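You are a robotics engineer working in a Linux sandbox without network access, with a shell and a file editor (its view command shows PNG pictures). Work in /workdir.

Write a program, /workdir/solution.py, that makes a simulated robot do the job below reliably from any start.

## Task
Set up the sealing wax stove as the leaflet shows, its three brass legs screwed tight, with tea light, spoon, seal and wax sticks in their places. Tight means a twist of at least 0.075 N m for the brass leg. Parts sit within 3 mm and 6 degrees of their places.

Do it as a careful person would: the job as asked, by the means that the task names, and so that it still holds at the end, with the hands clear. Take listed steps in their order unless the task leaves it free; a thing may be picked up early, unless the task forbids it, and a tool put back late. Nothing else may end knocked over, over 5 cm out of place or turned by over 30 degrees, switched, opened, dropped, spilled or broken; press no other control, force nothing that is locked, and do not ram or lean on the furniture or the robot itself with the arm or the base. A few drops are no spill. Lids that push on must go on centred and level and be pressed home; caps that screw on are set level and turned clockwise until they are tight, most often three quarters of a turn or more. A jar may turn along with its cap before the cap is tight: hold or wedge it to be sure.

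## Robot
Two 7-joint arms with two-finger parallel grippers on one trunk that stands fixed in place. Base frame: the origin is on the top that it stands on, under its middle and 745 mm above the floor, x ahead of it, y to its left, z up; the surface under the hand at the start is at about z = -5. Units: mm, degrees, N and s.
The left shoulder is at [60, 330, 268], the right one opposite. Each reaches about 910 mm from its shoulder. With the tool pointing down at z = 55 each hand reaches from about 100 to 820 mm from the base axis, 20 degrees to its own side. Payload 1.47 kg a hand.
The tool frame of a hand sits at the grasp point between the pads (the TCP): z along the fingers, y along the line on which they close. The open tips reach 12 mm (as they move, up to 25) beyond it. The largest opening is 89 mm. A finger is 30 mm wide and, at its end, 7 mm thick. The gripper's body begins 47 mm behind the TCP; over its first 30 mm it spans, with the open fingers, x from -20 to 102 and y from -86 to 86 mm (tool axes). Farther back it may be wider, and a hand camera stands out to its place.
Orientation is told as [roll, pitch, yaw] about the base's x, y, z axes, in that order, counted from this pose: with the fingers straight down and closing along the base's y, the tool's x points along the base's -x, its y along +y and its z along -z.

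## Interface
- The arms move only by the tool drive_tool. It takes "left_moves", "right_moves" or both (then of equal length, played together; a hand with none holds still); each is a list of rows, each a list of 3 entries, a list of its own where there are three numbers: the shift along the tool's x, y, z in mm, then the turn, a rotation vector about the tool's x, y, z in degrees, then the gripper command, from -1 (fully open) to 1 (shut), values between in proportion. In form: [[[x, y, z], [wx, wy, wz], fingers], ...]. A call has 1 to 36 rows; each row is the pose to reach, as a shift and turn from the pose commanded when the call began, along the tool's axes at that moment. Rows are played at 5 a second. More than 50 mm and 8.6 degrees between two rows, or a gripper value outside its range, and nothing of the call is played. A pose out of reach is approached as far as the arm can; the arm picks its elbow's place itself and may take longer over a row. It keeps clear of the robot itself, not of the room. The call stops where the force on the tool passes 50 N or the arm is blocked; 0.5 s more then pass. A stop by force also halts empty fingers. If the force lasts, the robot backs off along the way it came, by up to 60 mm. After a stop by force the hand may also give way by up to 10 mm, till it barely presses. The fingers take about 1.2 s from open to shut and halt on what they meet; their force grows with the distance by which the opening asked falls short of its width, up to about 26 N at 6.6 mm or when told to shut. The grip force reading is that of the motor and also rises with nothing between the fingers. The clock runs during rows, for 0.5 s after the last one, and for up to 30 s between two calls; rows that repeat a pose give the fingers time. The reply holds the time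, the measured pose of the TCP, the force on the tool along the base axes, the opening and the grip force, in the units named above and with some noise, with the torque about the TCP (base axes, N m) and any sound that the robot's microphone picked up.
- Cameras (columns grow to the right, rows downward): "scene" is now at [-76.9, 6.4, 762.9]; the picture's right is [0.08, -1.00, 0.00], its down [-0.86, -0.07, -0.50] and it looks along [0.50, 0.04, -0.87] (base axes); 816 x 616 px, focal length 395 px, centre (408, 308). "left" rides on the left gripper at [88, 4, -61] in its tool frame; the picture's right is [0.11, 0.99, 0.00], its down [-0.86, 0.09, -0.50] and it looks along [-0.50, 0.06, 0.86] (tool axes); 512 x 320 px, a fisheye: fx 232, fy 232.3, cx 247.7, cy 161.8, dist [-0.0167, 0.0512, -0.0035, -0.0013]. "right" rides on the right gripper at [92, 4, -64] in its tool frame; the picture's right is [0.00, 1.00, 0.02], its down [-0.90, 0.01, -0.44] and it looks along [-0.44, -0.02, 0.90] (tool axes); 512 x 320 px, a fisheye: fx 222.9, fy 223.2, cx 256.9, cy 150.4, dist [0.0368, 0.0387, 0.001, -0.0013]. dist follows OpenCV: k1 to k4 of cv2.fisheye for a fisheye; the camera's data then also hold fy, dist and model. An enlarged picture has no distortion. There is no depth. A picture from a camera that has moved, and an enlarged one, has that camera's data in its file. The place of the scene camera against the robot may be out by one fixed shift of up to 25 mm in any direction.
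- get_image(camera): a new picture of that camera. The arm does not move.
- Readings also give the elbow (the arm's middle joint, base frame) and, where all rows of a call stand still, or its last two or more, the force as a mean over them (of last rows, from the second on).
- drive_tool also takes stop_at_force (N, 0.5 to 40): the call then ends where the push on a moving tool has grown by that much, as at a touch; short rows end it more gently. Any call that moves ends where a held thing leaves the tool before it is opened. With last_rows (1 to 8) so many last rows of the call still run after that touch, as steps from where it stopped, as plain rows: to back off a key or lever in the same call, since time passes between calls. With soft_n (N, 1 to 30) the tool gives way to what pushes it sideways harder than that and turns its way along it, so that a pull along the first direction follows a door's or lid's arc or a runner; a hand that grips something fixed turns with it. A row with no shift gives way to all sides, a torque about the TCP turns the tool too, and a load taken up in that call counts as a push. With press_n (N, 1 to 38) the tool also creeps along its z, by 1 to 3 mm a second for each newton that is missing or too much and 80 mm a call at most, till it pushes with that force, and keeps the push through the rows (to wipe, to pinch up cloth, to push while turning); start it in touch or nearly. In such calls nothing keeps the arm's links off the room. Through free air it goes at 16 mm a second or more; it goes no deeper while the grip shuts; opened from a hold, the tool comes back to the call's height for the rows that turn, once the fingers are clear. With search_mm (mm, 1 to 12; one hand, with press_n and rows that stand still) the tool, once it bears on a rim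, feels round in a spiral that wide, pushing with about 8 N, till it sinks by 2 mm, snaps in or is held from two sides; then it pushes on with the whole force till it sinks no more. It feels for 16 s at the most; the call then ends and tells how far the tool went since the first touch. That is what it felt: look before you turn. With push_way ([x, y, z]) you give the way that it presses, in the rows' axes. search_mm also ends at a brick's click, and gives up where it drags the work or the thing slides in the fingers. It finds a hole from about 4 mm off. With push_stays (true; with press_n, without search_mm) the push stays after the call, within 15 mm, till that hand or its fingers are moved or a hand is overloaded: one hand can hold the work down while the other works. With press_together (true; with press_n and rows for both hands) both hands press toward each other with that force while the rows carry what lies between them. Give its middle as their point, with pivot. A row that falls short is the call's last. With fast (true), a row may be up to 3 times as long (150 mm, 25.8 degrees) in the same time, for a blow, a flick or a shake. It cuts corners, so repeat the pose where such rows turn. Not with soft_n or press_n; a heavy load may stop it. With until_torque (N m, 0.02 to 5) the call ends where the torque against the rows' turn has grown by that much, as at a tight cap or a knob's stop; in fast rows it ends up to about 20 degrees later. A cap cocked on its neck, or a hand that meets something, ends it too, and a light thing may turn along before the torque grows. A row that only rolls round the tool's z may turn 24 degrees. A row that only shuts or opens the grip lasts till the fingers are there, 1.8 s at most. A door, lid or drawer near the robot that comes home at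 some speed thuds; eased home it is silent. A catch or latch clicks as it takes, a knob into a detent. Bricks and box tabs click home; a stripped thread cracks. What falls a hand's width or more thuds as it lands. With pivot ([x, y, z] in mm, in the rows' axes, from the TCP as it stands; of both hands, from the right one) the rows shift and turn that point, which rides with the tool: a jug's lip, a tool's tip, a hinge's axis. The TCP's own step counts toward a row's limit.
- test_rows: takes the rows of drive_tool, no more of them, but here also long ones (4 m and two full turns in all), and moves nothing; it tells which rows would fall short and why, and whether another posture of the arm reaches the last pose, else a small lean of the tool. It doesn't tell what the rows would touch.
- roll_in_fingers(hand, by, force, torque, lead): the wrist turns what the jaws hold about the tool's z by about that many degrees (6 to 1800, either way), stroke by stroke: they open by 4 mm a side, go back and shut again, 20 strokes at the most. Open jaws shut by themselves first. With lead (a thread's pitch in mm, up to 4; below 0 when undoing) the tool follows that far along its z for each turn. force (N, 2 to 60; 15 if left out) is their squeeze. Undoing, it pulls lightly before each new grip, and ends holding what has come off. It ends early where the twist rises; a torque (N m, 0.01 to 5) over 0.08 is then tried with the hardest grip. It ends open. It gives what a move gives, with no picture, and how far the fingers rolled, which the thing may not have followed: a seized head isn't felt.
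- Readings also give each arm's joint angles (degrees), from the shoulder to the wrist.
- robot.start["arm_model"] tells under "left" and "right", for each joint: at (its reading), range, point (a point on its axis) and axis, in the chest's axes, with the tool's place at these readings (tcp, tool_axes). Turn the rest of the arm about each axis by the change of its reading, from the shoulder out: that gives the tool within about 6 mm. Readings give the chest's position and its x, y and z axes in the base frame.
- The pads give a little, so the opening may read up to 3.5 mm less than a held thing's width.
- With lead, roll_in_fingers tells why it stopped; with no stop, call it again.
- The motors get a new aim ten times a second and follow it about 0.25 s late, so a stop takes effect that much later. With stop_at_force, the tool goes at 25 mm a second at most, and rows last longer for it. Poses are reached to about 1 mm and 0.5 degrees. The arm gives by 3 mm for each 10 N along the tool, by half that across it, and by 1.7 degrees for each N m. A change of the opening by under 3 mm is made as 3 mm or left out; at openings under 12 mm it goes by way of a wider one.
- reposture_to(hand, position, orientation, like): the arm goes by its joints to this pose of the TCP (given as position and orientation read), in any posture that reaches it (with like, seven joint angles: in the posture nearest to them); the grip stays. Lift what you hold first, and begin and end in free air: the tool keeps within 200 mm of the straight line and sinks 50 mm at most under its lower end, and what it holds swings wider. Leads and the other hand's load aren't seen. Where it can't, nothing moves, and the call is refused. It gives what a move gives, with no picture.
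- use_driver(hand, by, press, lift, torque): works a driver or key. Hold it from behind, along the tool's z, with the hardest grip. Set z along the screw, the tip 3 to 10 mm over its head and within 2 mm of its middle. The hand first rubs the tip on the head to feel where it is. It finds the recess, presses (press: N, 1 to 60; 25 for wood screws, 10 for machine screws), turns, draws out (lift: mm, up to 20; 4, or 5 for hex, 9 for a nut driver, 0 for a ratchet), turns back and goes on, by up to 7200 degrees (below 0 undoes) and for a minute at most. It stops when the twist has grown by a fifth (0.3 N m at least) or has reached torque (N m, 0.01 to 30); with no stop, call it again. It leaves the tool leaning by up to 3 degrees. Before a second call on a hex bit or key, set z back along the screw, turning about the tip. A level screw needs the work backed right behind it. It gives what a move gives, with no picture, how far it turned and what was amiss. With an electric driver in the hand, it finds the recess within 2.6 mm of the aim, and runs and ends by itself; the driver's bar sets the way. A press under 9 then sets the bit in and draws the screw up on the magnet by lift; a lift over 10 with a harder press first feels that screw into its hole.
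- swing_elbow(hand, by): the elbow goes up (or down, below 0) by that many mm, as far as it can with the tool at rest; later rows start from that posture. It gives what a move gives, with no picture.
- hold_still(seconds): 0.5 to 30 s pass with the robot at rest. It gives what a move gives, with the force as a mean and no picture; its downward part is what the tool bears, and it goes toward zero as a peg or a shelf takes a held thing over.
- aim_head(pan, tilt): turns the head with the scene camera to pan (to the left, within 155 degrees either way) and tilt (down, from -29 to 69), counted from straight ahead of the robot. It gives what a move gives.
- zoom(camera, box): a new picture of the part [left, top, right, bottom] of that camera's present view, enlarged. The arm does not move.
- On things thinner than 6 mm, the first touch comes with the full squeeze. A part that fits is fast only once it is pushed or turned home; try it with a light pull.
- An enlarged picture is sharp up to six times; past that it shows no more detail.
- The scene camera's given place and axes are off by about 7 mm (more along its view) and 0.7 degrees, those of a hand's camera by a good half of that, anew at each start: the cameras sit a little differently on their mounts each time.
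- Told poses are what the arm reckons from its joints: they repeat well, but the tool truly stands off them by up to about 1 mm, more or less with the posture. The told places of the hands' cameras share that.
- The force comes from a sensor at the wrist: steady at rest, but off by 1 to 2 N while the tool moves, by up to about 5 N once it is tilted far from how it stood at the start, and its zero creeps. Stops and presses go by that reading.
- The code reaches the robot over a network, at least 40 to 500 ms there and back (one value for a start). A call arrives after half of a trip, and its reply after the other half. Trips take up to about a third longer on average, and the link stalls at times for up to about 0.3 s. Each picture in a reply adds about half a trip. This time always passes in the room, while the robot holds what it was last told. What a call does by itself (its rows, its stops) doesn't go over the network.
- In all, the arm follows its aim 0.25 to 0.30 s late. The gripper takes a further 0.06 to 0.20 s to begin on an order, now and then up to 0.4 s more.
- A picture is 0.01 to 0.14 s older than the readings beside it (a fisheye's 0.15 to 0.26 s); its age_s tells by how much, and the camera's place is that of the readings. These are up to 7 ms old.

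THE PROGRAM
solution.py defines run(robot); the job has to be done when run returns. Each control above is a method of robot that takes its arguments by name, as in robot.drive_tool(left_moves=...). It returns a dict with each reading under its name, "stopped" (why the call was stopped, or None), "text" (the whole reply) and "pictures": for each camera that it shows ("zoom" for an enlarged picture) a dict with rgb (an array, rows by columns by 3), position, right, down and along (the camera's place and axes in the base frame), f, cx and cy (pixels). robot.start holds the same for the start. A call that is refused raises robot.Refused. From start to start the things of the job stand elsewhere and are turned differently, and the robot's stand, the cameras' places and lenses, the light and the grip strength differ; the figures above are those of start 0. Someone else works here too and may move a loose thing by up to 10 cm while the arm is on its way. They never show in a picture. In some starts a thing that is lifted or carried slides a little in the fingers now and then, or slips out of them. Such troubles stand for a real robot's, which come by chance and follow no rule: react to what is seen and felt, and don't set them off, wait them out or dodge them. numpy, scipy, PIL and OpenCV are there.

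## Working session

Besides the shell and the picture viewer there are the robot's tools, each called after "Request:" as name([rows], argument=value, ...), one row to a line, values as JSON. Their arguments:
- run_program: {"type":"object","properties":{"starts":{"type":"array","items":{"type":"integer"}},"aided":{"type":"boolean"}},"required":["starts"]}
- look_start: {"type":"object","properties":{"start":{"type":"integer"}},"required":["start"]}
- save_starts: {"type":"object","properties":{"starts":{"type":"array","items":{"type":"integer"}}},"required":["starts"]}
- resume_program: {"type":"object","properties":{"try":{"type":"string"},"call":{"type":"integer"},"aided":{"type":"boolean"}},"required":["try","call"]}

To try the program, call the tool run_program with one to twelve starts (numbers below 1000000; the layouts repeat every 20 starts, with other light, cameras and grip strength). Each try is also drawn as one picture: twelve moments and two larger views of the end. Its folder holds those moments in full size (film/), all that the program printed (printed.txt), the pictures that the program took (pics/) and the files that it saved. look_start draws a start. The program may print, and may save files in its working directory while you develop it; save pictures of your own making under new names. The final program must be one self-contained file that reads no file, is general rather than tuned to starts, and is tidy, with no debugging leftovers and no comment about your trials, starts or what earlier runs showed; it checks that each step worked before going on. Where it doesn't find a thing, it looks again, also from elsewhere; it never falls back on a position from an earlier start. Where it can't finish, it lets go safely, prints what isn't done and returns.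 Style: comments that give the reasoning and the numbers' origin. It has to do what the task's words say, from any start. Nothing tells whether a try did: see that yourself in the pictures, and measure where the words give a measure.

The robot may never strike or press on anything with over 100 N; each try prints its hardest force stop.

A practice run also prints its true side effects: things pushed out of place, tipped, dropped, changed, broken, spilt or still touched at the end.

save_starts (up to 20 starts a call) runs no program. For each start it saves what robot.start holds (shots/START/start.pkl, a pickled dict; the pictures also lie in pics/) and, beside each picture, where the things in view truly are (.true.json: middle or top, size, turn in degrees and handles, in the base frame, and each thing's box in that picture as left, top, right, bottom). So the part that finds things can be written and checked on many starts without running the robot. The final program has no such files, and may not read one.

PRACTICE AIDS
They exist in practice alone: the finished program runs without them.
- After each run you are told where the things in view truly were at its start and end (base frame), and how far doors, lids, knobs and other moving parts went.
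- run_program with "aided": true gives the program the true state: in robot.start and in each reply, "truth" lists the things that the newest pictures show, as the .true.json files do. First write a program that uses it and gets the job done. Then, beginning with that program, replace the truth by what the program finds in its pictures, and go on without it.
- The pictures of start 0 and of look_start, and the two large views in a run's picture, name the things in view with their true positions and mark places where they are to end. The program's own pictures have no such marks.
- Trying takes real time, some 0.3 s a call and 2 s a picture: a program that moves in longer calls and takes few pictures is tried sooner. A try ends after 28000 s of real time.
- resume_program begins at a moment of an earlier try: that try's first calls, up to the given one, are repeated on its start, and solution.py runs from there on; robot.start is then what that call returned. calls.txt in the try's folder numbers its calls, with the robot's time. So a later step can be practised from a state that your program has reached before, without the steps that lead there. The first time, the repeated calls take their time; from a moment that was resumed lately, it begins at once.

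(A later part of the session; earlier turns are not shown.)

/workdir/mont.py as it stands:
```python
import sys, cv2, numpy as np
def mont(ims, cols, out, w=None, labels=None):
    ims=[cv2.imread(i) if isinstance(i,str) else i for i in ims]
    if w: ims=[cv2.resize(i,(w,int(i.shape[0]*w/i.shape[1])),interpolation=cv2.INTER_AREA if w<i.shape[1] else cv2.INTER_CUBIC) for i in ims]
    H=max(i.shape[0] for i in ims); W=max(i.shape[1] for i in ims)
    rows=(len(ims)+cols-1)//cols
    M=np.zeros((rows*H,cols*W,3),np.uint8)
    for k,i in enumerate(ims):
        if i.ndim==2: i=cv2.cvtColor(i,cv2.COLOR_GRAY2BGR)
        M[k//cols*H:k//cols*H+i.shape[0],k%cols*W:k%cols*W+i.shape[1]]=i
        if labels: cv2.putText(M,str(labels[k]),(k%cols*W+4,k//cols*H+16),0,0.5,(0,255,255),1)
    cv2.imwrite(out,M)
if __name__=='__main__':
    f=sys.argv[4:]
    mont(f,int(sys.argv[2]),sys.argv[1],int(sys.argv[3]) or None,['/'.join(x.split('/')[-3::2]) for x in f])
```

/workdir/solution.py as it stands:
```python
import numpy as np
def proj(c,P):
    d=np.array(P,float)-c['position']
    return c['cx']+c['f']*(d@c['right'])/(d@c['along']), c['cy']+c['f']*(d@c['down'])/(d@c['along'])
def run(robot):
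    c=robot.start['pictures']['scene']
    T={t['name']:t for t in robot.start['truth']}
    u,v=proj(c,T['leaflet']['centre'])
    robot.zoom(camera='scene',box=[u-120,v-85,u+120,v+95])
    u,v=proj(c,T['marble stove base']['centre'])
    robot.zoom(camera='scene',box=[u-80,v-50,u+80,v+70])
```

Request:
run_program(starts=[2,4,26,28], aided=true)

```text
start 2: the program ran to its end; ended at 2 s after 2 calls; force stops 0; side effects: none; picture: runs/003_start2/film.png
truly, at the start (base frame, mm): red wax stick middle [247.0, -264.0, 48.0], turned 82.0 degrees; blue wax stick middle [269.0, -224.0, 48.0], turned 175.0 degrees; tea light middle [471.0, -45.0, 18.0], turned -111.0 degrees; wooden stove ring middle [447.0, 300.0, 15.0], turned -146.0 degrees; melting spoon middle [417.0, -174.0, 23.0], turned 81.0 degrees; seal stamp middle [208.0, -286.0, 47.0], turned 57.0 degrees; brass leg middle [273.0, 297.0, 18.0], turned -102.0 degrees; brass leg middle [234.0, 110.0, 18.0], turned 110.0 degrees; brass leg middle [203.0, 141.0, 18.0], turned -166.0 degrees; leaflet middle [610.0, 12.0, 132.0], turned -89.0 degrees; marble stove base middle [321.0, 6.0, 51.0], turned -89.0 degrees; green project board middle [340.0, 7.0, 12.0], turned -89.0 degrees
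truly, at the end (base frame, mm): red wax stick middle [247.0, -264.0, 48.0], turned 82.0 degrees; blue wax stick middle [269.0, -224.0, 48.0], turned 175.0 degrees; tea light middle [471.0, -45.0, 18.0], turned -111.0 degrees; wooden stove ring middle [447.0, 300.0, 15.0], turned -146.0 degrees; melting spoon middle [417.0, -174.0, 23.0], turned 81.0 degrees; seal stamp middle [208.0, -286.0, 47.0], turned 57.0 degrees; brass leg middle [273.0, 297.0, 18.0], turned -102.0 degrees; brass leg middle [234.0, 110.0, 18.0], turned 110.0 degrees; brass leg middle [203.0, 141.0, 18.0], turned -166.0 degrees; leaflet middle [610.0, 12.0, 132.0], turned -89.0 degrees; marble stove base middle [321.0, 6.0, 51.0], turned -89.0 degrees; green project board middle [340.0, 7.0, 12.0], turned -89.0 degrees

start 4: the program ran to its end; ended at 0 s after 2 calls; force stops 0; side effects: none; picture: runs/003_start4/film.png
truly, at the start (base frame, mm): red wax stick middle [255.0, -284.0, 47.0], turned 179.0 degrees; blue wax stick middle [234.0, -327.0, 47.0], turned 23.0 degrees; tea light middle [473.0, -100.0, 17.0], turned 164.0 degrees; wooden stove ring middle [369.0, 279.0, 10.0], turned -60.0 degrees; melting spoon middle [378.0, -245.0, 22.0], turned 98.0 degrees; seal stamp middle [212.0, -60.0, 46.0], turned 72.0 degrees; brass leg middle [261.0, 228.0, 17.0], turned -18.0 degrees; brass leg middle [140.0, -96.0, 6.0], turned 7.0 degrees; brass leg middle [199.0, 10.0, 17.0], turned -27.0 degrees; leaflet middle [595.0, -51.0, 131.0], turned -89.0 degrees; marble stove base middle [306.0, -57.0, 49.0], turned -89.0 degrees; green project board middle [325.0, -57.0, 11.0], turned -89.0 degrees
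truly, at the end (base frame, mm): red wax stick middle [255.0, -284.0, 47.0], turned 179.0 degrees; blue wax stick middle [234.0, -327.0, 47.0], turned 23.0 degrees; tea light middle [473.0, -100.0, 17.0], turned 164.0 degrees; wooden stove ring middle [369.0, 279.0, 10.0], turned -60.0 degrees; melting spoon middle [378.0, -245.0, 22.0], turned 98.0 degrees; seal stamp middle [212.0, -60.0, 46.0], turned 72.0 degrees; brass leg middle [261.0, 228.0, 17.0], turned -18.0 degrees; brass leg middle [140.0, -96.0, 6.0], turned 7.0 degrees; brass leg middle [199.0, 10.0, 17.0], turned -27.0 degrees; leaflet middle [595.0, -51.0, 131.0], turned -89.0 degrees; marble stove base middle [306.0, -57.0, 49.0], turned -89.0 degrees; green project board middle [325.0, -57.0, 11.0], turned -89.0 degrees

start 26: the program ran to its end; ended at 0 s after 2 calls; force stops 0; side effects: none; picture: runs/003_start26/film.png
truly, at the start (base frame, mm): red wax stick middle [266.0, -327.0, 42.0], turned -2.0 degrees; blue wax stick middle [275.0, -351.0, 42.0], turned 98.0 degrees; tea light middle [441.0, -79.0, 10.0], turned 53.0 degrees; wooden stove ring middle [396.0, 205.0, 7.0], turned -109.0 degrees; melting spoon middle [383.0, -265.0, 15.0], turned 26.0 degrees; seal stamp middle [221.0, -288.0, 41.0], turned -76.0 degrees; brass leg middle [234.0, 159.0, 10.0], turned 139.0 degrees; brass leg middle [226.0, -153.0, 10.0], turned 127.0 degrees; brass leg middle [163.0, -17.0, -2.0], turned -91.0 degrees; leaflet middle [618.0, -49.0, 123.0], turned -84.0 degrees; marble stove base middle [330.0, -77.0, 44.0], turned -84.0 degrees; green project board middle [350.0, -75.0, 3.0], turned -84.0 degrees
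truly, at the end (base frame, mm): red wax stick middle [266.0, -327.0, 42.0], turned -2.0 degrees; blue wax stick middle [275.0, -351.0, 42.0], turned 98.0 degrees; tea light middle [441.0, -79.0, 10.0], turned 53.0 degrees; wooden stove ring middle [396.0, 205.0, 7.0], turned -109.0 degrees; melting spoon middle [383.0, -265.0, 15.0], turned 26.0 degrees; seal stamp middle [221.0, -288.0, 41.0], turned -76.0 degrees; brass leg middle [234.0, 159.0, 10.0], turned 139.0 degrees; brass leg middle [226.0, -153.0, 10.0], turned 127.0 degrees; brass leg middle [163.0, -17.0, -2.0], turned -91.0 degrees; leaflet middle [618.0, -49.0, 123.0], turned -84.0 degrees; marble stove base middle [330.0, -77.0, 44.0], turned -84.0 degrees; green project board middle [350.0, -75.0, 3.0], turned -84.0 degrees

start 28: the program ran to its end; ended at 1 s after 2 calls; force stops 0; side effects: none; picture: runs/003_start28/film.png
truly, at the start (base frame, mm): red wax stick middle [189.0, -228.0, 42.0], turned -3.0 degrees; blue wax stick middle [201.0, -293.0, 42.0], turned 91.0 degrees; tea light middle [426.0, 57.0, 11.0], turned -3.0 degrees; wooden stove ring middle [313.0, 339.0, 4.0], turned 92.0 degrees; melting spoon middle [387.0, -196.0, 11.0], turned -106.0 degrees; seal stamp middle [83.0, -27.0, 4.0], turned 90.0 degrees; brass leg middle [158.0, 240.0, 11.0], turned -179.0 degrees; brass leg middle [196.0, 13.0, 11.0], turned 160.0 degrees; brass leg middle [155.0, -124.0, 11.0], turned -98.0 degrees; leaflet middle [566.0, -18.0, 125.0], turned -90.0 degrees; marble stove base middle [271.0, 0.0, 44.0], turned -91.0 degrees; green project board middle [290.0, 0.0, 5.0], turned -91.0 degrees
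truly, at the end (base frame, mm): red wax stick middle [189.0, -228.0, 42.0], turned -3.0 degrees; blue wax stick middle [201.0, -293.0, 42.0], turned 91.0 degrees; tea light middle [426.0, 57.0, 11.0], turned -3.0 degrees; wooden stove ring middle [313.0, 339.0, 4.0], turned 92.0 degrees; melting spoon middle [387.0, -196.0, 11.0], turned -106.0 degrees; seal stamp middle [83.0, -27.0, 4.0], turned 90.0 degrees; brass leg middle [158.0, 240.0, 11.0], turned -179.0 degrees; brass leg middle [196.0, 13.0, 11.0], turned 160.0 degrees; brass leg middle [155.0, -124.0, 11.0], turned -98.0 degrees; leaflet middle [566.0, -18.0, 125.0], turned -90.0 degrees; marble stove base middle [271.0, 0.0, 44.0], turned -91.0 degrees; green project board middle [290.0, 0.0, 5.0], turned -91.0 degrees
```

```bash
cd /workdir; ls runs/003_start2/pics; python3 mont.py /tmp/a.png 2 700 $(for s in 2 4 26 28; do ls runs/003_start$s/pics/*zoom.png | head -1; done)
```

```text
000_left.json
000_left.png
000_right.json
000_right.png
000_scene.json
000_scene.png
001_zoom.json
001_zoom.png
002_zoom.json
002_zoom.png
```

View /tmp/a.png

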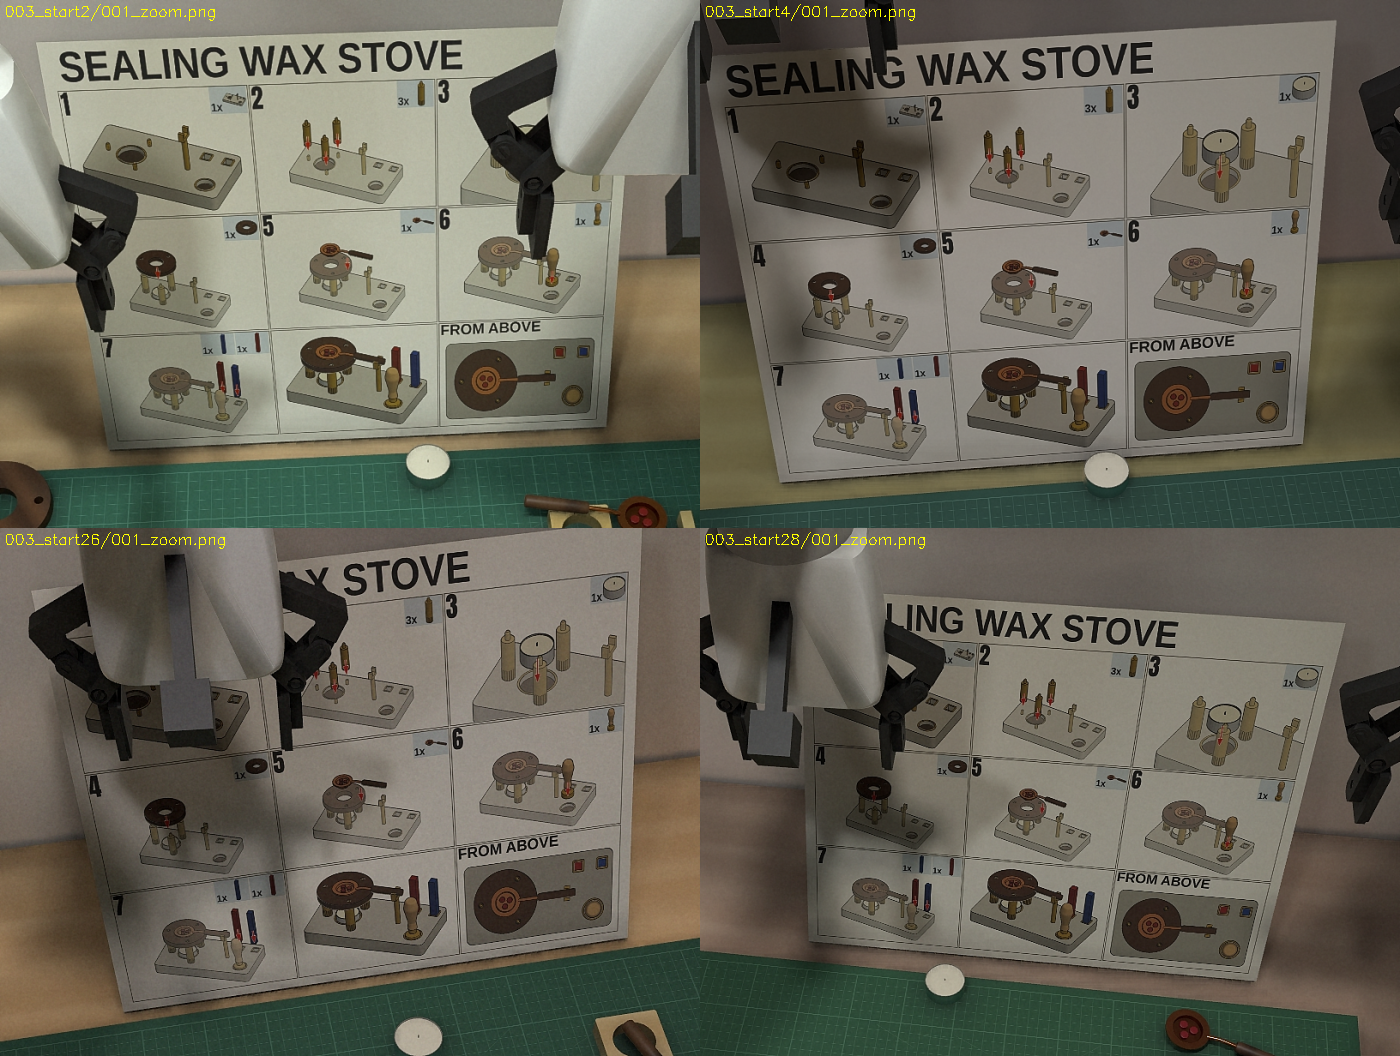

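```bash
mkdir -p /workdir/src /workdir/exp; cd /workdir
cat > src/kin.py <<'E'
import numpy as np
import cv2
from scipy.spatial.transform import Rotation

X, Y, Z = np.eye(3)


def unit(v):
    v = np.asarray(v, float)
    return v / np.linalg.norm(v, axis=-1, keepdims=True)


def rot(axis, degrees):
    """Rotation matrices about one axis, for one angle or an array of them."""
    x, y, z = unit(axis)
    k = np.array([[0, -z, y], [z, 0, -x], [-y, x, 0]])
    a = np.radians(np.asarray(degrees, float))[..., None, None]
    return np.eye(3) + np.sin(a) * k + (1 - np.cos(a)) * (k @ k)


def rotvec(matrix):
    return Rotation.from_matrix(matrix).as_rotvec(degrees=True)


def from_rotvec(vector):
    return Rotation.from_rotvec(vector, degrees=True).as_matrix()


def pose(position=(0, 0, 0), axes=np.eye(3)):
    t = np.eye(4)
    t[:3, :3], t[:3, 3] = axes, position
    return t


def apply(t, points):
    return np.asarray(points, float) @ t[:3, :3].T + t[:3, 3]


def shifted(t, by):
    return pose(t[:3, 3] + by, t[:3, :3])


def wrap(degrees, period=360):
    return (degrees + period / 2) % period - period / 2


inv = np.linalg.inv
DOWN = np.diag([-1.0, 1.0, -1.0])  # the tool's axes at orientation [0, 0, 0]


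def axes_of(orientation):
    return Rotation.from_euler("xyz", orientation, degrees=True).as_matrix() @ DOWN


def orientation_of(axes):
    return Rotation.from_matrix(axes @ DOWN).as_euler("xyz", degrees=True)
E
cat > t2.py <<'E'
exec(open('src/kin.py').read())
import pickle
np.set_printoptions(precision=3,suppress=True,linewidth=150)
for s in (0,6):
  d=pickle.load(open(f'shots/{s}/start.pkl','rb'))
  for h in ('left','right'):
    m=d['arm_model'][h]
    T=pose(d['chest position'],np.array(d['chest axes']).T)
    out=[]
    for p,a,q in zip(m['point'],m['axis'],m['at']):
        out.append(np.r_[apply(T,p),T[:3,:3]@a])
        R=rot(a,-q); T=T@pose(p-R@p,R)
    print(np.array(out).round(2).tolist()); print((T@pose(m['tcp'],np.array(m['tool_axes']).T))[:3].round(3).tolist())
E
python3 t2.py
```

```text
[[60.0, 329.9, 267.8, 0.0, 0.0, -1.0], [60.0, 329.9, 267.8, 0.0, 1.0, 0.0], [60.05, 329.87, 560.86, 0.0, -0.0, -1.0], [112.49, 329.95, 560.8, -0.0, 1.0, 0.0], [34.96, 329.87, 903.35, 0.0, 0.0, -1.0], [34.96, 329.87, 903.35, -0.0, 1.0, 0.0], [-41.0, 329.85, 1000.26, 0.0, 0.0, -1.0]]
[[-1.0, 0.0, -0.0, -40.963], [-0.0, -1.0, -0.0, 329.845], [-0.0, -0.0, 1.0, 1150.061]]
[[60.0, -330.1, 267.8, 0.0, 0.0, 1.0], [60.0, -330.1, 267.8, 0.0, 1.0, 0.0], [60.07, -330.16, 560.87, 0.0, -0.0, 1.0], [112.51, -330.12, 560.89, 0.0, 1.0, 0.0], [35.15, -330.19, 903.46, 0.0, -0.0, 1.0], [35.15, -330.19, 903.46, 0.0, 1.0, 0.0], [-40.81, -330.17, 1000.47, 0.0, -0.0, 1.0]]
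[[-1.0, -0.0, 0.0, -40.727], [0.0, -1.0, -0.0, -330.243], [0.0, -0.0, 1.0, 1150.165]]
[[60.27, 329.99, 268.0, 0.0, 0.0, -1.0], [60.27, 329.99, 268.0, 0.0, 1.0, 0.0], [60.22, 330.02, 560.99, 0.0, -0.0, -1.0], [112.73, 330.02, 561.07, 0.0, 1.0, -0.0], [35.26, 330.02, 903.64, 0.0, -0.0, -1.0], [35.26, 330.02, 903.64, 0.0, 1.0, -0.0], [-40.71, 330.08, 1000.55, 0.0, -0.0, -1.0]]
[[-1.0, -0.0, -0.0, -40.774], [0.0, -1.0, 0.0, 330.124], [-0.0, 0.0, 1.0, 1150.352]]
[[60.13, -330.01, 268.0, 0.0, 0.0, 1.0], [60.13, -330.01, 268.0, 0.0, 1.0, 0.0], [60.17, -329.99, 561.02, 0.0, -0.0, 1.0], [112.66, -329.96, 561.02, 0.0, 1.0, 0.0], [35.22, -330.01, 903.59, 0.0, 0.0, 1.0], [35.22, -330.01, 903.59, 0.0, 1.0, -0.0], [-40.7, -329.98, 1000.59, 0.0, -0.0, 1.0]]
[[-1.0, -0.0, 0.0, -40.681], [0.0, -1.0, -0.0, -330.038], [0.0, -0.0, 1.0, 1150.39]]
```

```bash
cd /workdir; cat >> src/kin.py <<'E'


class Chain:
    """Kinematics of one arm, taken from robot.start["arm_model"] and wound back to all joints at zero."""

    def __init__(self, start, hand):
        model = start["arm_model"][hand]
        t = pose(start["chest position"], np.array(start["chest axes"]).T)
        self.point, self.axis = [], []
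        for point, axis, reading in zip(model["point"], model["axis"], model["at"]):
            self.point.append(apply(t, point))
            self.axis.append(np.round(t[:3, :3] @ axis))
            back = rot(axis, -reading)
            t = t @ pose(point - back @ point, back)
        self.tool = t @ pose(model["tcp"], np.array(model["tool_axes"]).T)
        self.low, self.high = np.array(model["range"]).T

    def joint(self, i, angles):
        t = np.zeros(np.shape(angles) + (4, 4))
        t[..., :3, :3] = rot(self.axis[i], angles)
        t[..., :3, 3] = self.point[i] - t[..., :3, :3] @ self.point[i]
        t[..., 3, 3] = 1
        return t

    def links(self, q):
        """How each of the seven links has moved from its place at zero, for joint angles q (..., 7)."""
        q = np.asarray(q, float)
        moves = [self.joint(0, q[..., 0])]
        for i in range(1, 7):
            moves.append(moves[-1] @ self.joint(i, q[..., i]))
        return moves

    def forward(self, q):
        return self.links(q)[-1] @ self.tool

    def postures(self, target, step=5.0, spare=8.0):
        """All joint angles that give the tool's pose, in closed form with the last joint swept.

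        The first three axes meet in the shoulder and the fifth and sixth in the wrist, so the distance between
        these two points fixes the elbow, and the shoulder's bearing from the wrist fixes joints five and six.
        """
        shoulder, elbow, wrist = self.point[0], self.point[3], self.point[4]
        sign = self.axis[0][2]
        q7 = np.arange(self.low[6] + spare, self.high[6] - spare, step)
        sixth = target @ inv(self.tool) @ self.joint(6, -q7)
        home = shoulder - (sixth[:, :3, :3] @ wrist + sixth[:, :3, 3])
        upper, fore = shoulder - elbow, wrist - elbow
        a, b = np.linalg.norm(upper), np.linalg.norm(fore)
        found = []
        with np.errstate(invalid="ignore"):
            inner = np.arccos((a * a + b * b - (home**2).sum(1)) / (2 * a * b))
            q4 = np.degrees(np.arctan2(upper[0], upper[2]) - np.arctan2(fore[0], fore[2]) - inner) % 360
            in4 = rot(Y, -q4) @ upper - fore
            in6 = np.einsum("nji,nj->ni", sixth[:, :3, :3], home)
            swing = np.arccos(in4[:, 2] / np.hypot(in6[:, 0], in6[:, 2]))
        for branch in (swing, -swing):
            q6 = np.degrees(branch - np.arctan2(in6[:, 0], in6[:, 2]))
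            in5 = np.einsum("nij,nj->ni", rot(Y, q6), in6)
            q5 = np.degrees(np.arctan2(in4[:, 1], in4[:, 0]) - np.arctan2(in5[:, 1], in5[:, 0]))
            r = sixth[:, :3, :3] @ rot(Y, -q6) @ rot(Z, -q5) @ rot(Y, -q4)
            q1 = np.degrees(np.arctan2(r[:, 1, 2], r[:, 0, 2]))
            q2 = np.degrees(np.arctan2(np.hypot(r[:, 0, 2], r[:, 1, 2]), r[:, 2, 2]))
            q3 = np.degrees(np.arctan2(r[:, 2, 1], -r[:, 2, 0]))
            for half, lean in ((0, q2), (180, -q2)):
                found.append(np.stack([sign * q1 + half, lean, sign * q3 + half, q4, sign * q5, q6, q7], 1))
        q = wrap(np.concatenate(found))
        return q[((q >= self.low + spare) & (q <= self.high - spare)).all(1)]
E
cat > exp/basic.py <<'E'
np.set_printoptions(precision=1,suppress=True,linewidth=170)
class B:
    def __init__(s,robot):
        s.r=robot; s.last=dict(robot.start); s.ch={h:Chain(robot.start,h) for h in ('left','right')}
        s.cmd={h:s.meas(h) for h in s.ch}; s.g={h:-1 for h in s.ch}
    def meas(s,h): return pose(s.last[h+'_position'],axes_of(s.last[h+'_orientation']))
    def q(s,h): return np.array(s.last[h+'_joint angles'])
    def say(s,h,r,tag):
        s.last.update(r)
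        extra=[l for l in r['text'].split('\n') if not l.startswith(('left_','right_','chest','head pan','time_s')) and 'joints allow' not in l]
        print(tag,r['time_s'],r[h+'_position'],r[h+'_orientation'],'F',r[h+'_force'],r[h+'_torque'],'w',r[h+'_grip_width'],r[h+'_gripper_force'],'q',r[h+'_joint angles'],extra)
    def line(s,h,T,g=None,step=30,turn=8,hold=0,**kw):
        if g is not None: s.g[h]=g
        D=inv(s.cmd[h])@T; w=rotvec(D[:3,:3]); n=int(max(1,np.ceil(np.linalg.norm(D[:3,3])/step),np.ceil(np.linalg.norm(w)/turn)))
        rows=[[(D[:3,3]*min(i,n)/n).tolist(),(w*min(i,n)/n).tolist(),s.g[h]] for i in range(1,n+1+hold)]
        r=s.r.drive_tool(**{h+'_moves':rows},**kw); s.say(h,r,'line')
        s.cmd[h]=s.meas(h) if r['stopped'] or 'press_n' in kw else T
        return r
    def go(s,h,T,like=None):
        Q=s.ch[h].postures(T,2)
        if like is None:
            like=Q[np.argmin(np.abs(Q[:,2])*2+np.abs(Q-s.q(h)).sum(1)*.1)]
        r=s.r.reposture_to(hand=h,position=T[:3,3].tolist(),orientation=orientation_of(T[:3,:3]).tolist(),like=list(map(float,like)))
        print('like',like); s.say(h,r,'go'); s.cmd[h]=T
        return r
def proj(c,P):
    d=np.array(P,float)-c['position']
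    return c['cx']+c['f']*(d@c['right'])/(d@c['along']), c['cy']+c['f']*(d@c['down'])/(d@c['along'])
def P(x,y,z,r=0,p=0,w=0): return pose([x,y,z],axes_of([r,p,w]))
E
cat > exp/e1.py <<'E'
def run(robot):
    b=B(robot); h='left'; c=robot.start['pictures']['scene']
    r=b.go(h,P(330,100,200)); print(r.keys())
    r=b.line(h,P(380,60,130)); print(r.get('pictures',{}).keys())
    r=robot.get_image(camera='left'); print(r.keys(), {k:v for k,v in r['pictures']['left'].items() if k!='rgb'})
    r=robot.zoom(camera='left',box=[130,20,370,170]); print({k:v for k,v in r['pictures']['zoom'].items() if k!='rgb'},r['pictures']['zoom']['rgb'].shape,r['text'])
    r=robot.zoom(camera='left',box=[0,0,512,320]); print({k:v for k,v in r['pictures']['zoom'].items() if k!='rgb'},r['pictures']['zoom']['rgb'].shape,r['text'])
    r=robot.zoom(camera='left',box=[250,30,340,120]); print({k:v for k,v in r['pictures']['zoom'].items() if k!='rgb'},r['pictures']['zoom']['rgb'].shape,r['text'])
    b.line(h,P(250,230,200))
    b.line(h,P(250,130,200))
    b.go(h,P(230,120,200,0,0,-150))
    robot.get_image(camera='left')
    robot.zoom(camera='left',box=[130,120,370,300])
    b.go(h,P(200,120,130,0,0,-150))
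    robot.zoom(camera='left',box=[130,140,370,320])
    # side-on to the scene camera
    T=pose([280,60,330],np.array([[1,0,0],[0,0,1],[0,-1,0]]).T.astype(float))
    b.go(h,P(280,120,330,0,0,-150))
    b.go(h,T)
    u,v=proj(c,[300,150,330])
    robot.zoom(camera='scene',box=[u-150,v-110,u+150,v+110])
    robot.get_image(camera='scene')
    b.go(h,T@pose(axes=rot(Z,90)))
    robot.zoom(camera='scene',box=[u-150,v-110,u+150,v+110])
    u,v=proj(c,[280,90,330])
    for g in (-.5,0,.5,.7,.8,1):
        b.line(h,b.cmd[h],g)
        if g in (0,.7): robot.zoom(camera='scene',box=[u-70,v-52,u+70,v+52])
    print(robot.test_rows(left_moves=[[[0,0,100],[0,0,0],1],[[0,0,800],[0,0,0],1]]))
E
cat src/kin.py exp/basic.py exp/e1.py > solution.py; python3 - <<'E'
exec(open('/workdir/solution.py').read())
import pickle,time
d=pickle.load(open('/workdir/shots/0/start.pkl','rb'))
c=Chain(d,'left')
T=pose([280,60,330],np.array([[1,0,0],[0,0,1],[0,-1,0]]).T.astype(float))
for T in (P(330,100,200),P(230,120,200,0,0,-150),T,T@pose(axes=rot(Z,90))):
    t=time.time();Q=c.postures(T);t=time.time()-t
    print(len(Q),t,np.abs(c.forward(Q)-T).max(),Q[np.argsort(abs(Q[:,2]))[:2]])
E
```

```text
74 0.0012083053588867188 0.10876595839550873 [[  33.   -20.7    6.9  142.2    2.9   58.4 -142. ]
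 [  48.3  -20.7   -7.4  142.2   -3.1   58.4 -137. ]]
93 0.00081634521484375 0.10623812987046222 [[ 54.4 -40.   -3.1 155.8  -2.2  64.2  83. ]
 [ 45.9 -40.1   4.6 155.8   3.3  64.3  78. ]]
66 0.0008111000061035156 0.10457048487268139 [[  6.1 -42.6   1.8 169.4  95.4  84.8 -37. ]
 [ 48.4 -51.6 -32.8 169.4  84.5  54.5 -37. ]]
67 0.000732421875 0.10344174201662781 [[   6.6  -42.6    1.4  169.4   95.4   84.5 -127. ]
 [  48.2  -51.5  -32.6  169.4   84.6   54.6 -127. ]]
```

Request:
run_program(starts=[0], aided=true)

```text
start 0: the program ran to its end; ended at 34 s after 28 calls; force stops 0; side effects: none; picture: runs/004_start0/film.png
truly, at the start (base frame, mm): red wax stick middle [274.0, -246.0, 47.0], turned -91.0 degrees; blue wax stick middle [303.0, -191.0, 47.0], turned 164.0 degrees; tea light middle [526.0, 145.0, 15.0], turned 70.0 degrees; wooden stove ring middle [425.0, 332.0, 12.0], turned 74.0 degrees; melting spoon middle [391.0, -131.0, 20.0], turned -2.0 degrees; seal stamp middle [208.0, -198.0, 46.0], turned 1.0 degrees; brass leg middle [231.0, 273.0, 10.0], turned 170.0 degrees; brass leg middle [277.0, 126.0, 15.0], turned 58.0 degrees; brass leg middle [264.0, -38.0, 15.0], turned 82.0 degrees; marble stove base middle [362.0, 31.0, 50.0], turned -96.0 degrees; green project board middle [382.0, 29.0, 8.0], turned -96.0 degrees; leaflet middle [650.0, 1.0, 128.0], turned -96.0 degrees
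truly, at the end (base frame, mm): red wax stick middle [274.0, -246.0, 47.0], turned -91.0 degrees; blue wax stick middle [303.0, -191.0, 47.0], turned 164.0 degrees; tea light middle [526.0, 145.0, 15.0], turned 70.0 degrees; wooden stove ring middle [425.0, 332.0, 12.0], turned 74.0 degrees; melting spoon middle [391.0, -131.0, 20.0], turned -2.0 degrees; seal stamp middle [208.0, -198.0, 46.0], turned 1.0 degrees; brass leg middle [231.0, 273.0, 10.0], turned 170.0 degrees; brass leg middle [277.0, 126.0, 15.0], turned 58.0 degrees; brass leg middle [264.0, -38.0, 15.0], turned 82.0 degrees; marble stove base middle [362.0, 31.0, 50.0], turned -96.0 degrees; green project board middle [382.0, 29.0, 8.0], turned -96.0 degrees; leaflet middle [650.0, 1.0, 128.0], turned -96.0 degrees
 84.1, -127.1] []
line 31.2 [280.1, 60.1, 330.1] [-142.8, 90.0, -52.3] F [0.0, -0.5, -0.1] [0.0, 0.0, 0.01] w 12.8 0.0 q [7.1, -42.6, 1.0, 169.4, 95.3, 84.1, -127.1] []
line 32.5 [280.1, 60.1, 330.0] [-148.8, 90.0, -58.3] F [0.2, -0.4, -0.2] [-0.02, 0.0, -0.03] w 7.9 0.1 q [7.1, -42.6, 1.0, 169.4, 95.3, 84.1, -127.1] []
line 33.9 [280.1, 60.1, 330.0] [-150.6, 90.0, -60.1] F [0.0, -0.4, -0.4] [-0.04, 0.0, 0.01] w 0.0 20.7 q [7.1, -42.6, 1.0, 169.4, 95.3, 84.1, -127.1] []
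{'stopped': None, 'text': 'left hand would fall short: row 2 (row 2: the arm is stretched; short by 194.0 mm and 0.0 degrees; no clear posture reaches the last pose from here)', 'left hand would fall short': 'row 2 (row 2: the arm is stretched; short by 194.0 mm and 0.0 degrees; no clear posture reaches the last pose from here)', 'truth': [{'name': 'red wax stick', 'centre': [274.0, -246.0, 47.0], 'size': [11.0, 11.0, 79.0], 'yaw': -91.0, 'tilt': 0, 'foot_top_z': [7.0, 87.0]}, {'name': 'blue wax stick', 'centre': [303.0, -191.0, 47.0], 'size': [11.0, 11.0, 79.0], 'yaw': 164.0, 'tilt': 0, 'foot_top_z': [7.0, 87.0]}, {'name': 'tea light', 'centre': [526.0, 145.0, 15.0], 'size': [38.0, 38.0, 16.0], 'yaw': 70.0, 'tilt': 0, 'foot_top_z': [7.0, 23.0]}, {'name': 'wooden stove ring', 'centre': [425.0, 332.0, 12.0], 'size': [89.0, 89.0, 10.0], 'yaw': 74.0, 'tilt': 0, 'foot_top_z': [7.0, 17.0]}, {'name': 'melting spoon', 'centre': [391.0, -131.0, 20.0], 'size': [120.0, 42.0, 23.0], 'yaw': -2.0, 'tilt': 2, 'foot_top_z': [7.0, 34.0]}, {'name': 'seal stamp', 'centre': [208.0, -198.0, 46.0], 'size': [25.0, 25.0, 77.0], 'yaw': 1.0, 'tilt': 0, 'foot_top_z': [7.0, 85.0]}, {'name': 'brass leg', 'centre': [231.0, 273.0, 10.0], 'size': [15.0, 15.0, 54.0], 'yaw': 170.0, 'tilt': 74, 'foot_top_z': [-5.0, 25.0]}, {'name': 'brass leg', 'centre': [277.0, 126.0, 15.0], 'size': [15.0, 15.0, 54.0], 'yaw': 58.0, 'tilt': 90, 'foot_top_z': [5.0, 25.0]}, {'name': 'brass leg', 'centre': [264.0, -38.0, 15.0], 'size': [15.0, 15.0, 54.0], 'yaw': 82.0, 'tilt': 90, 'foot_top_z': [5.0, 25.0]}, {'name': 'marble stove base', 'centre': [362.0, 31.0, 50.0], 'size': [208.0, 109.0, 85.0], 'yaw': -96.0, 'tilt': 0, 'foot_top_z': [7.0, 92.0]}, {'name': 'green project board', 'centre': [382.0, 29.0, 8.0], 'size': [655.0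, 318.0, 26.0], 'yaw': -96.0, 'tilt': 0, 'foot_top_z': [-5.0, 21.0]}, {'name': 'leaflet', 'centre': [650.0, 1.0, 128.0], 'size': [420.0, 193.0, 265.0], 'yaw': -96.0, 'tilt': 0, 'foot_top_z': [-5.0, 261.0]}], 'pictures': {}}
```

```bash
cd /workdir; cut -c1-420 runs/004_start0/printed.txt | head -40; ls runs/004_start0/pics/*.png | xargs -n1 basename | tr '\n' ' '; p=runs/004_start0/pics;  python3 mont.py /tmp/a.png 3 640 $(ls $p/*.png | sed -n 4,10p); python3 mont.py /tmp/b.png 2 0 $(ls $p/*.png | sed -n '11p;13,15p')
```

```text
like [  42.2  -20.6   -1.7  142.2   -0.7   58.3 -139. ]
go 1.4 [330.0, 99.6, 199.3] [0.3, -0.1, -0.1] F [0.2, -0.4, 0.3] [0.05, 0.04, 0.0] w 88.7 0.1 q [42.3, -20.3, -1.6, 142.1, -1.0, 58.4, -138.7] []
dict_keys(['stopped', 'text', 'time_s', 'left_position', 'left_orientation', 'left_force', 'left_torque', 'left_grip_width', 'left_gripper_force', 'left_joint angles', 'left_elbow', 'right_position', 'right_orientation', 'right_force', 'right_torque', 'right_grip_width', 'right_gripper_force', 'right_joint angles', 'right_elbow', 'chest position', 'chest axes', 'head pan, tilt', 'truth', 'pictures'])
line 3.0 [380.3, 59.6, 129.7] [0.2, 0.0, 0.0] F [-0.4, -0.4, 0.6] [0.06, -0.05, -0.01] w 88.7 0.0 q [42.2, -1.4, -2.0, 136.0, -0.3, 45.5, -139.6] []
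dict_keys([])
dict_keys(['stopped', 'text', 'taken', 'truth', 'pictures']) {'position': array([292.4,  62.7, 189.1]), 'right': array([-0.1,  1. ,  0. ]), 'down': array([0.9, 0.1, 0.5]), 'along': array([ 0.5,  0.1, -0.9]), 'f': 232.0, 'cx': 247.7, 'cy': 161.8, 'fy': 232.3, 'dist': array([-0. ,  0.1, -0. , -0. ]), 'model': 'fisheye', 'age_s': 0.172}
{'position': array([292.2,  62.8, 189.2]), 'right': array([-0.1,  1. ,  0. ]), 'down': array([0.9, 0.1, 0.5]), 'along': array([ 0.5,  0.1, -0.9]), 'f': 389.7, 'cx': 249.9, 'cy': 399.9, 'age_s': 0.177} (512, 512, 3) 1.68 times; it has an f, cx and cy of its own
{'position': array([292.2,  62.9, 189.2]), 'right': array([-0.1,  1. ,  0. ]), 'down': array([0.9, 0.1, 0.5]), 'along': array([ 0.5,  0.1, -0.9]), 'f': 119.4, 'cx': 255.8, 'cy': 255.8, 'age_s': 0.184} (512, 512, 3) 0.51 times; it has an f, cx and cy of its own
{'position': array([292.1,  62.9, 189.3]), 'right': array([-0.1,  1. ,  0. ]), 'down': array([0.9, 0.1, 0.5]), 'along': array([ 0.5,  0.1, -0.9]), 'f': 1035.7, 'cx': 4.8, 'cy': 700.6, 'age_s': 0.188} (512, 512, 3) 4.46 times; it has an f, cx and cy of its own
line 7.0 [250.6, 229.3, 200.6] [0.1, -0.1, 0.0] F [0.1, -0.3, -0.3] [0.05, 0.03, -0.01] w 88.7 0.1 q [35.8, -55.4, -6.6, 162.9, -5.9, 72.4, -146.3] []
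line 9.3 [250.1, 130.4, 200.5] [0.1, -0.1, 0.0] F [0.2, 0.0, -0.3] [0.0, 0.04, -0.01] w 88.7 0.1 q [43.8, -38.6, 2.5, 154.9, 1.6, 63.7, -135.0] []
like [ 51.  -40.   -0.  155.8  -0.   64.2  81. ]
go 14.4 [230.4, 120.8, 199.6] [0.0, 0.1, -150.1] F [0.0, -0.3, -0.2] [0.04, 0.0, 0.0] w 88.7 0.0 q [47.8, -40.1, 2.8, 155.9, 1.9, 64.2, 79.0] []
like [ 57.4 -38.   -1.2 166.8  -0.9  51.2  87. ]
go 16.0 [200.1, 120.3, 130.5] [-0.1, 0.1, -150.2] F [0.4, -0.8, -0.2] [0.12, 0.06, 0.0] w 88.7 0.0 q [55.1, -38.1, 1.3, 166.8, 0.9, 51.4, 85.4] []
like [ 42.2 -34.2   1.  130.9   0.6  83.3  73. ]
go 17.9 [280.4, 120.7, 329.7] [0.1, 0.0, -150.1] F [0.3, -0.2, 0.1] [0.04, 0.05, 0.0] w 88.7 0.0 q [40.0, -34.3, 2.6, 131.0, 1.5, 83.2, 71.8] []
like [  6.1 -42.6   1.8 169.4  95.4  84.8 -37. ]
go 21.8 [279.5, 59.7, 330.1] [90.0, 0.1, 179.8] F [-0.1, -0.2, -0.1] [0.01, 0.0, 0.01] w 88.7 0.1 q [7.1, -42.5, 1.0, 169.4, 95.2, 84.3, -37.2] []
solution.py:175: UserWarning: Gimbal lock detected. Setting third angle to zero since it is not possible to uniquely determine all angles.
  b.go(h,T@pose(axes=rot(Z,90)))
like [   6.6  -42.6    1.4  169.4   95.4   84.5 -127. ]
go 25.0 [280.1, 60.1, 330.1] [-71.7, 90.0, 18.4] F [-0.2, -0.7, -0.1] [0.0, 0.0, 0.03] w 88.7 0.1 q [7.1, -42.7, 1.0, 169.4, 95.2, 84.1, -127.1] []
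line 26.8 [280.1, 60.1, 330.1] [-137.1, 90.0, -46.7] F [-0.2, -0.2, -0.5] [-0.06, 0.0, 0.03] w 66.8 0.0 q [7.1, -42.6, 1.0, 169.4, 95.3, 84.1, -127.1] []
line 28.1 [280.1, 60.1, 330.1] [-140.5, 90.0, -50.2] F [-0.1, -0.3, -0.2] [-0.02, 0.0, 0.01] w 44.8 0.2 q [7.1, -42.6, 1.0, 169.4, 95.3, 84.1, -127.1] []
line 29.9 [280.1, 60.1, 330.1] [-134.6, 90.0, -44.2] F [-0.1, -0.4, -0.4] [-0.03, 0.0, 0.01] w 22.0 0.0 q [7.1, -42.6, 1.0, 169.4, 95.3, 84.1, -127.1] []
line 31.2 [280.1, 60.1, 330.1] [-142.8, 90.0, -52.3] F [0.0, -0.5, -0.1] [0.0, 0.0, 0.01] w 12.8 0.0 q [7.1, -42.6, 1.0, 169.4, 95.3, 84.1, -127.1] []
line 32.5 [280.1, 60.1, 330.0] [-148.8, 90.0, -58.3] F [0.2, -0.4, -0.2] [-0.02, 0.0, -0.03] w 7.9 0.1 q [7.1, -42.6, 1.0, 169.4, 95.3, 84.1, -127.1] []
line 33.9 [280.1, 60.1, 330.0] [-150.6, 90.0, -60.1] F [0.0, -0.4, -0.4] [-0.04, 0.0, 0.01] w 0.0 20.7 q [7.1, -42.6, 1.0, 169.4, 95.3, 84.1, -127.1] []
{'stopped': None, 'text': 'left hand would fall short: row 2 (row 2: the arm is stretched; short by 194.0 mm and 0.0 degrees; no clear posture reaches the last pose from here)', 'left hand would fall short': 'row 2 (row 2: the arm is stretched; short by 194.0 mm and 0.0 degrees; no clear posture reaches the last pose from here)', 'truth': [{'name': 'red wax stick', 'centre': [274.0, -246.0, 47.0], 'size': [11.0, 11.0
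000_left.png 000_right.png 000_scene.png 003_left.png 004_zoom.png 005_zoom.png 006_zoom.png 012_left.png 013_zoom.png 015_zoom.png 019_zoom.png 020_scene.png 022_zoom.png 026_zoom.png 029_zoom.png 
```

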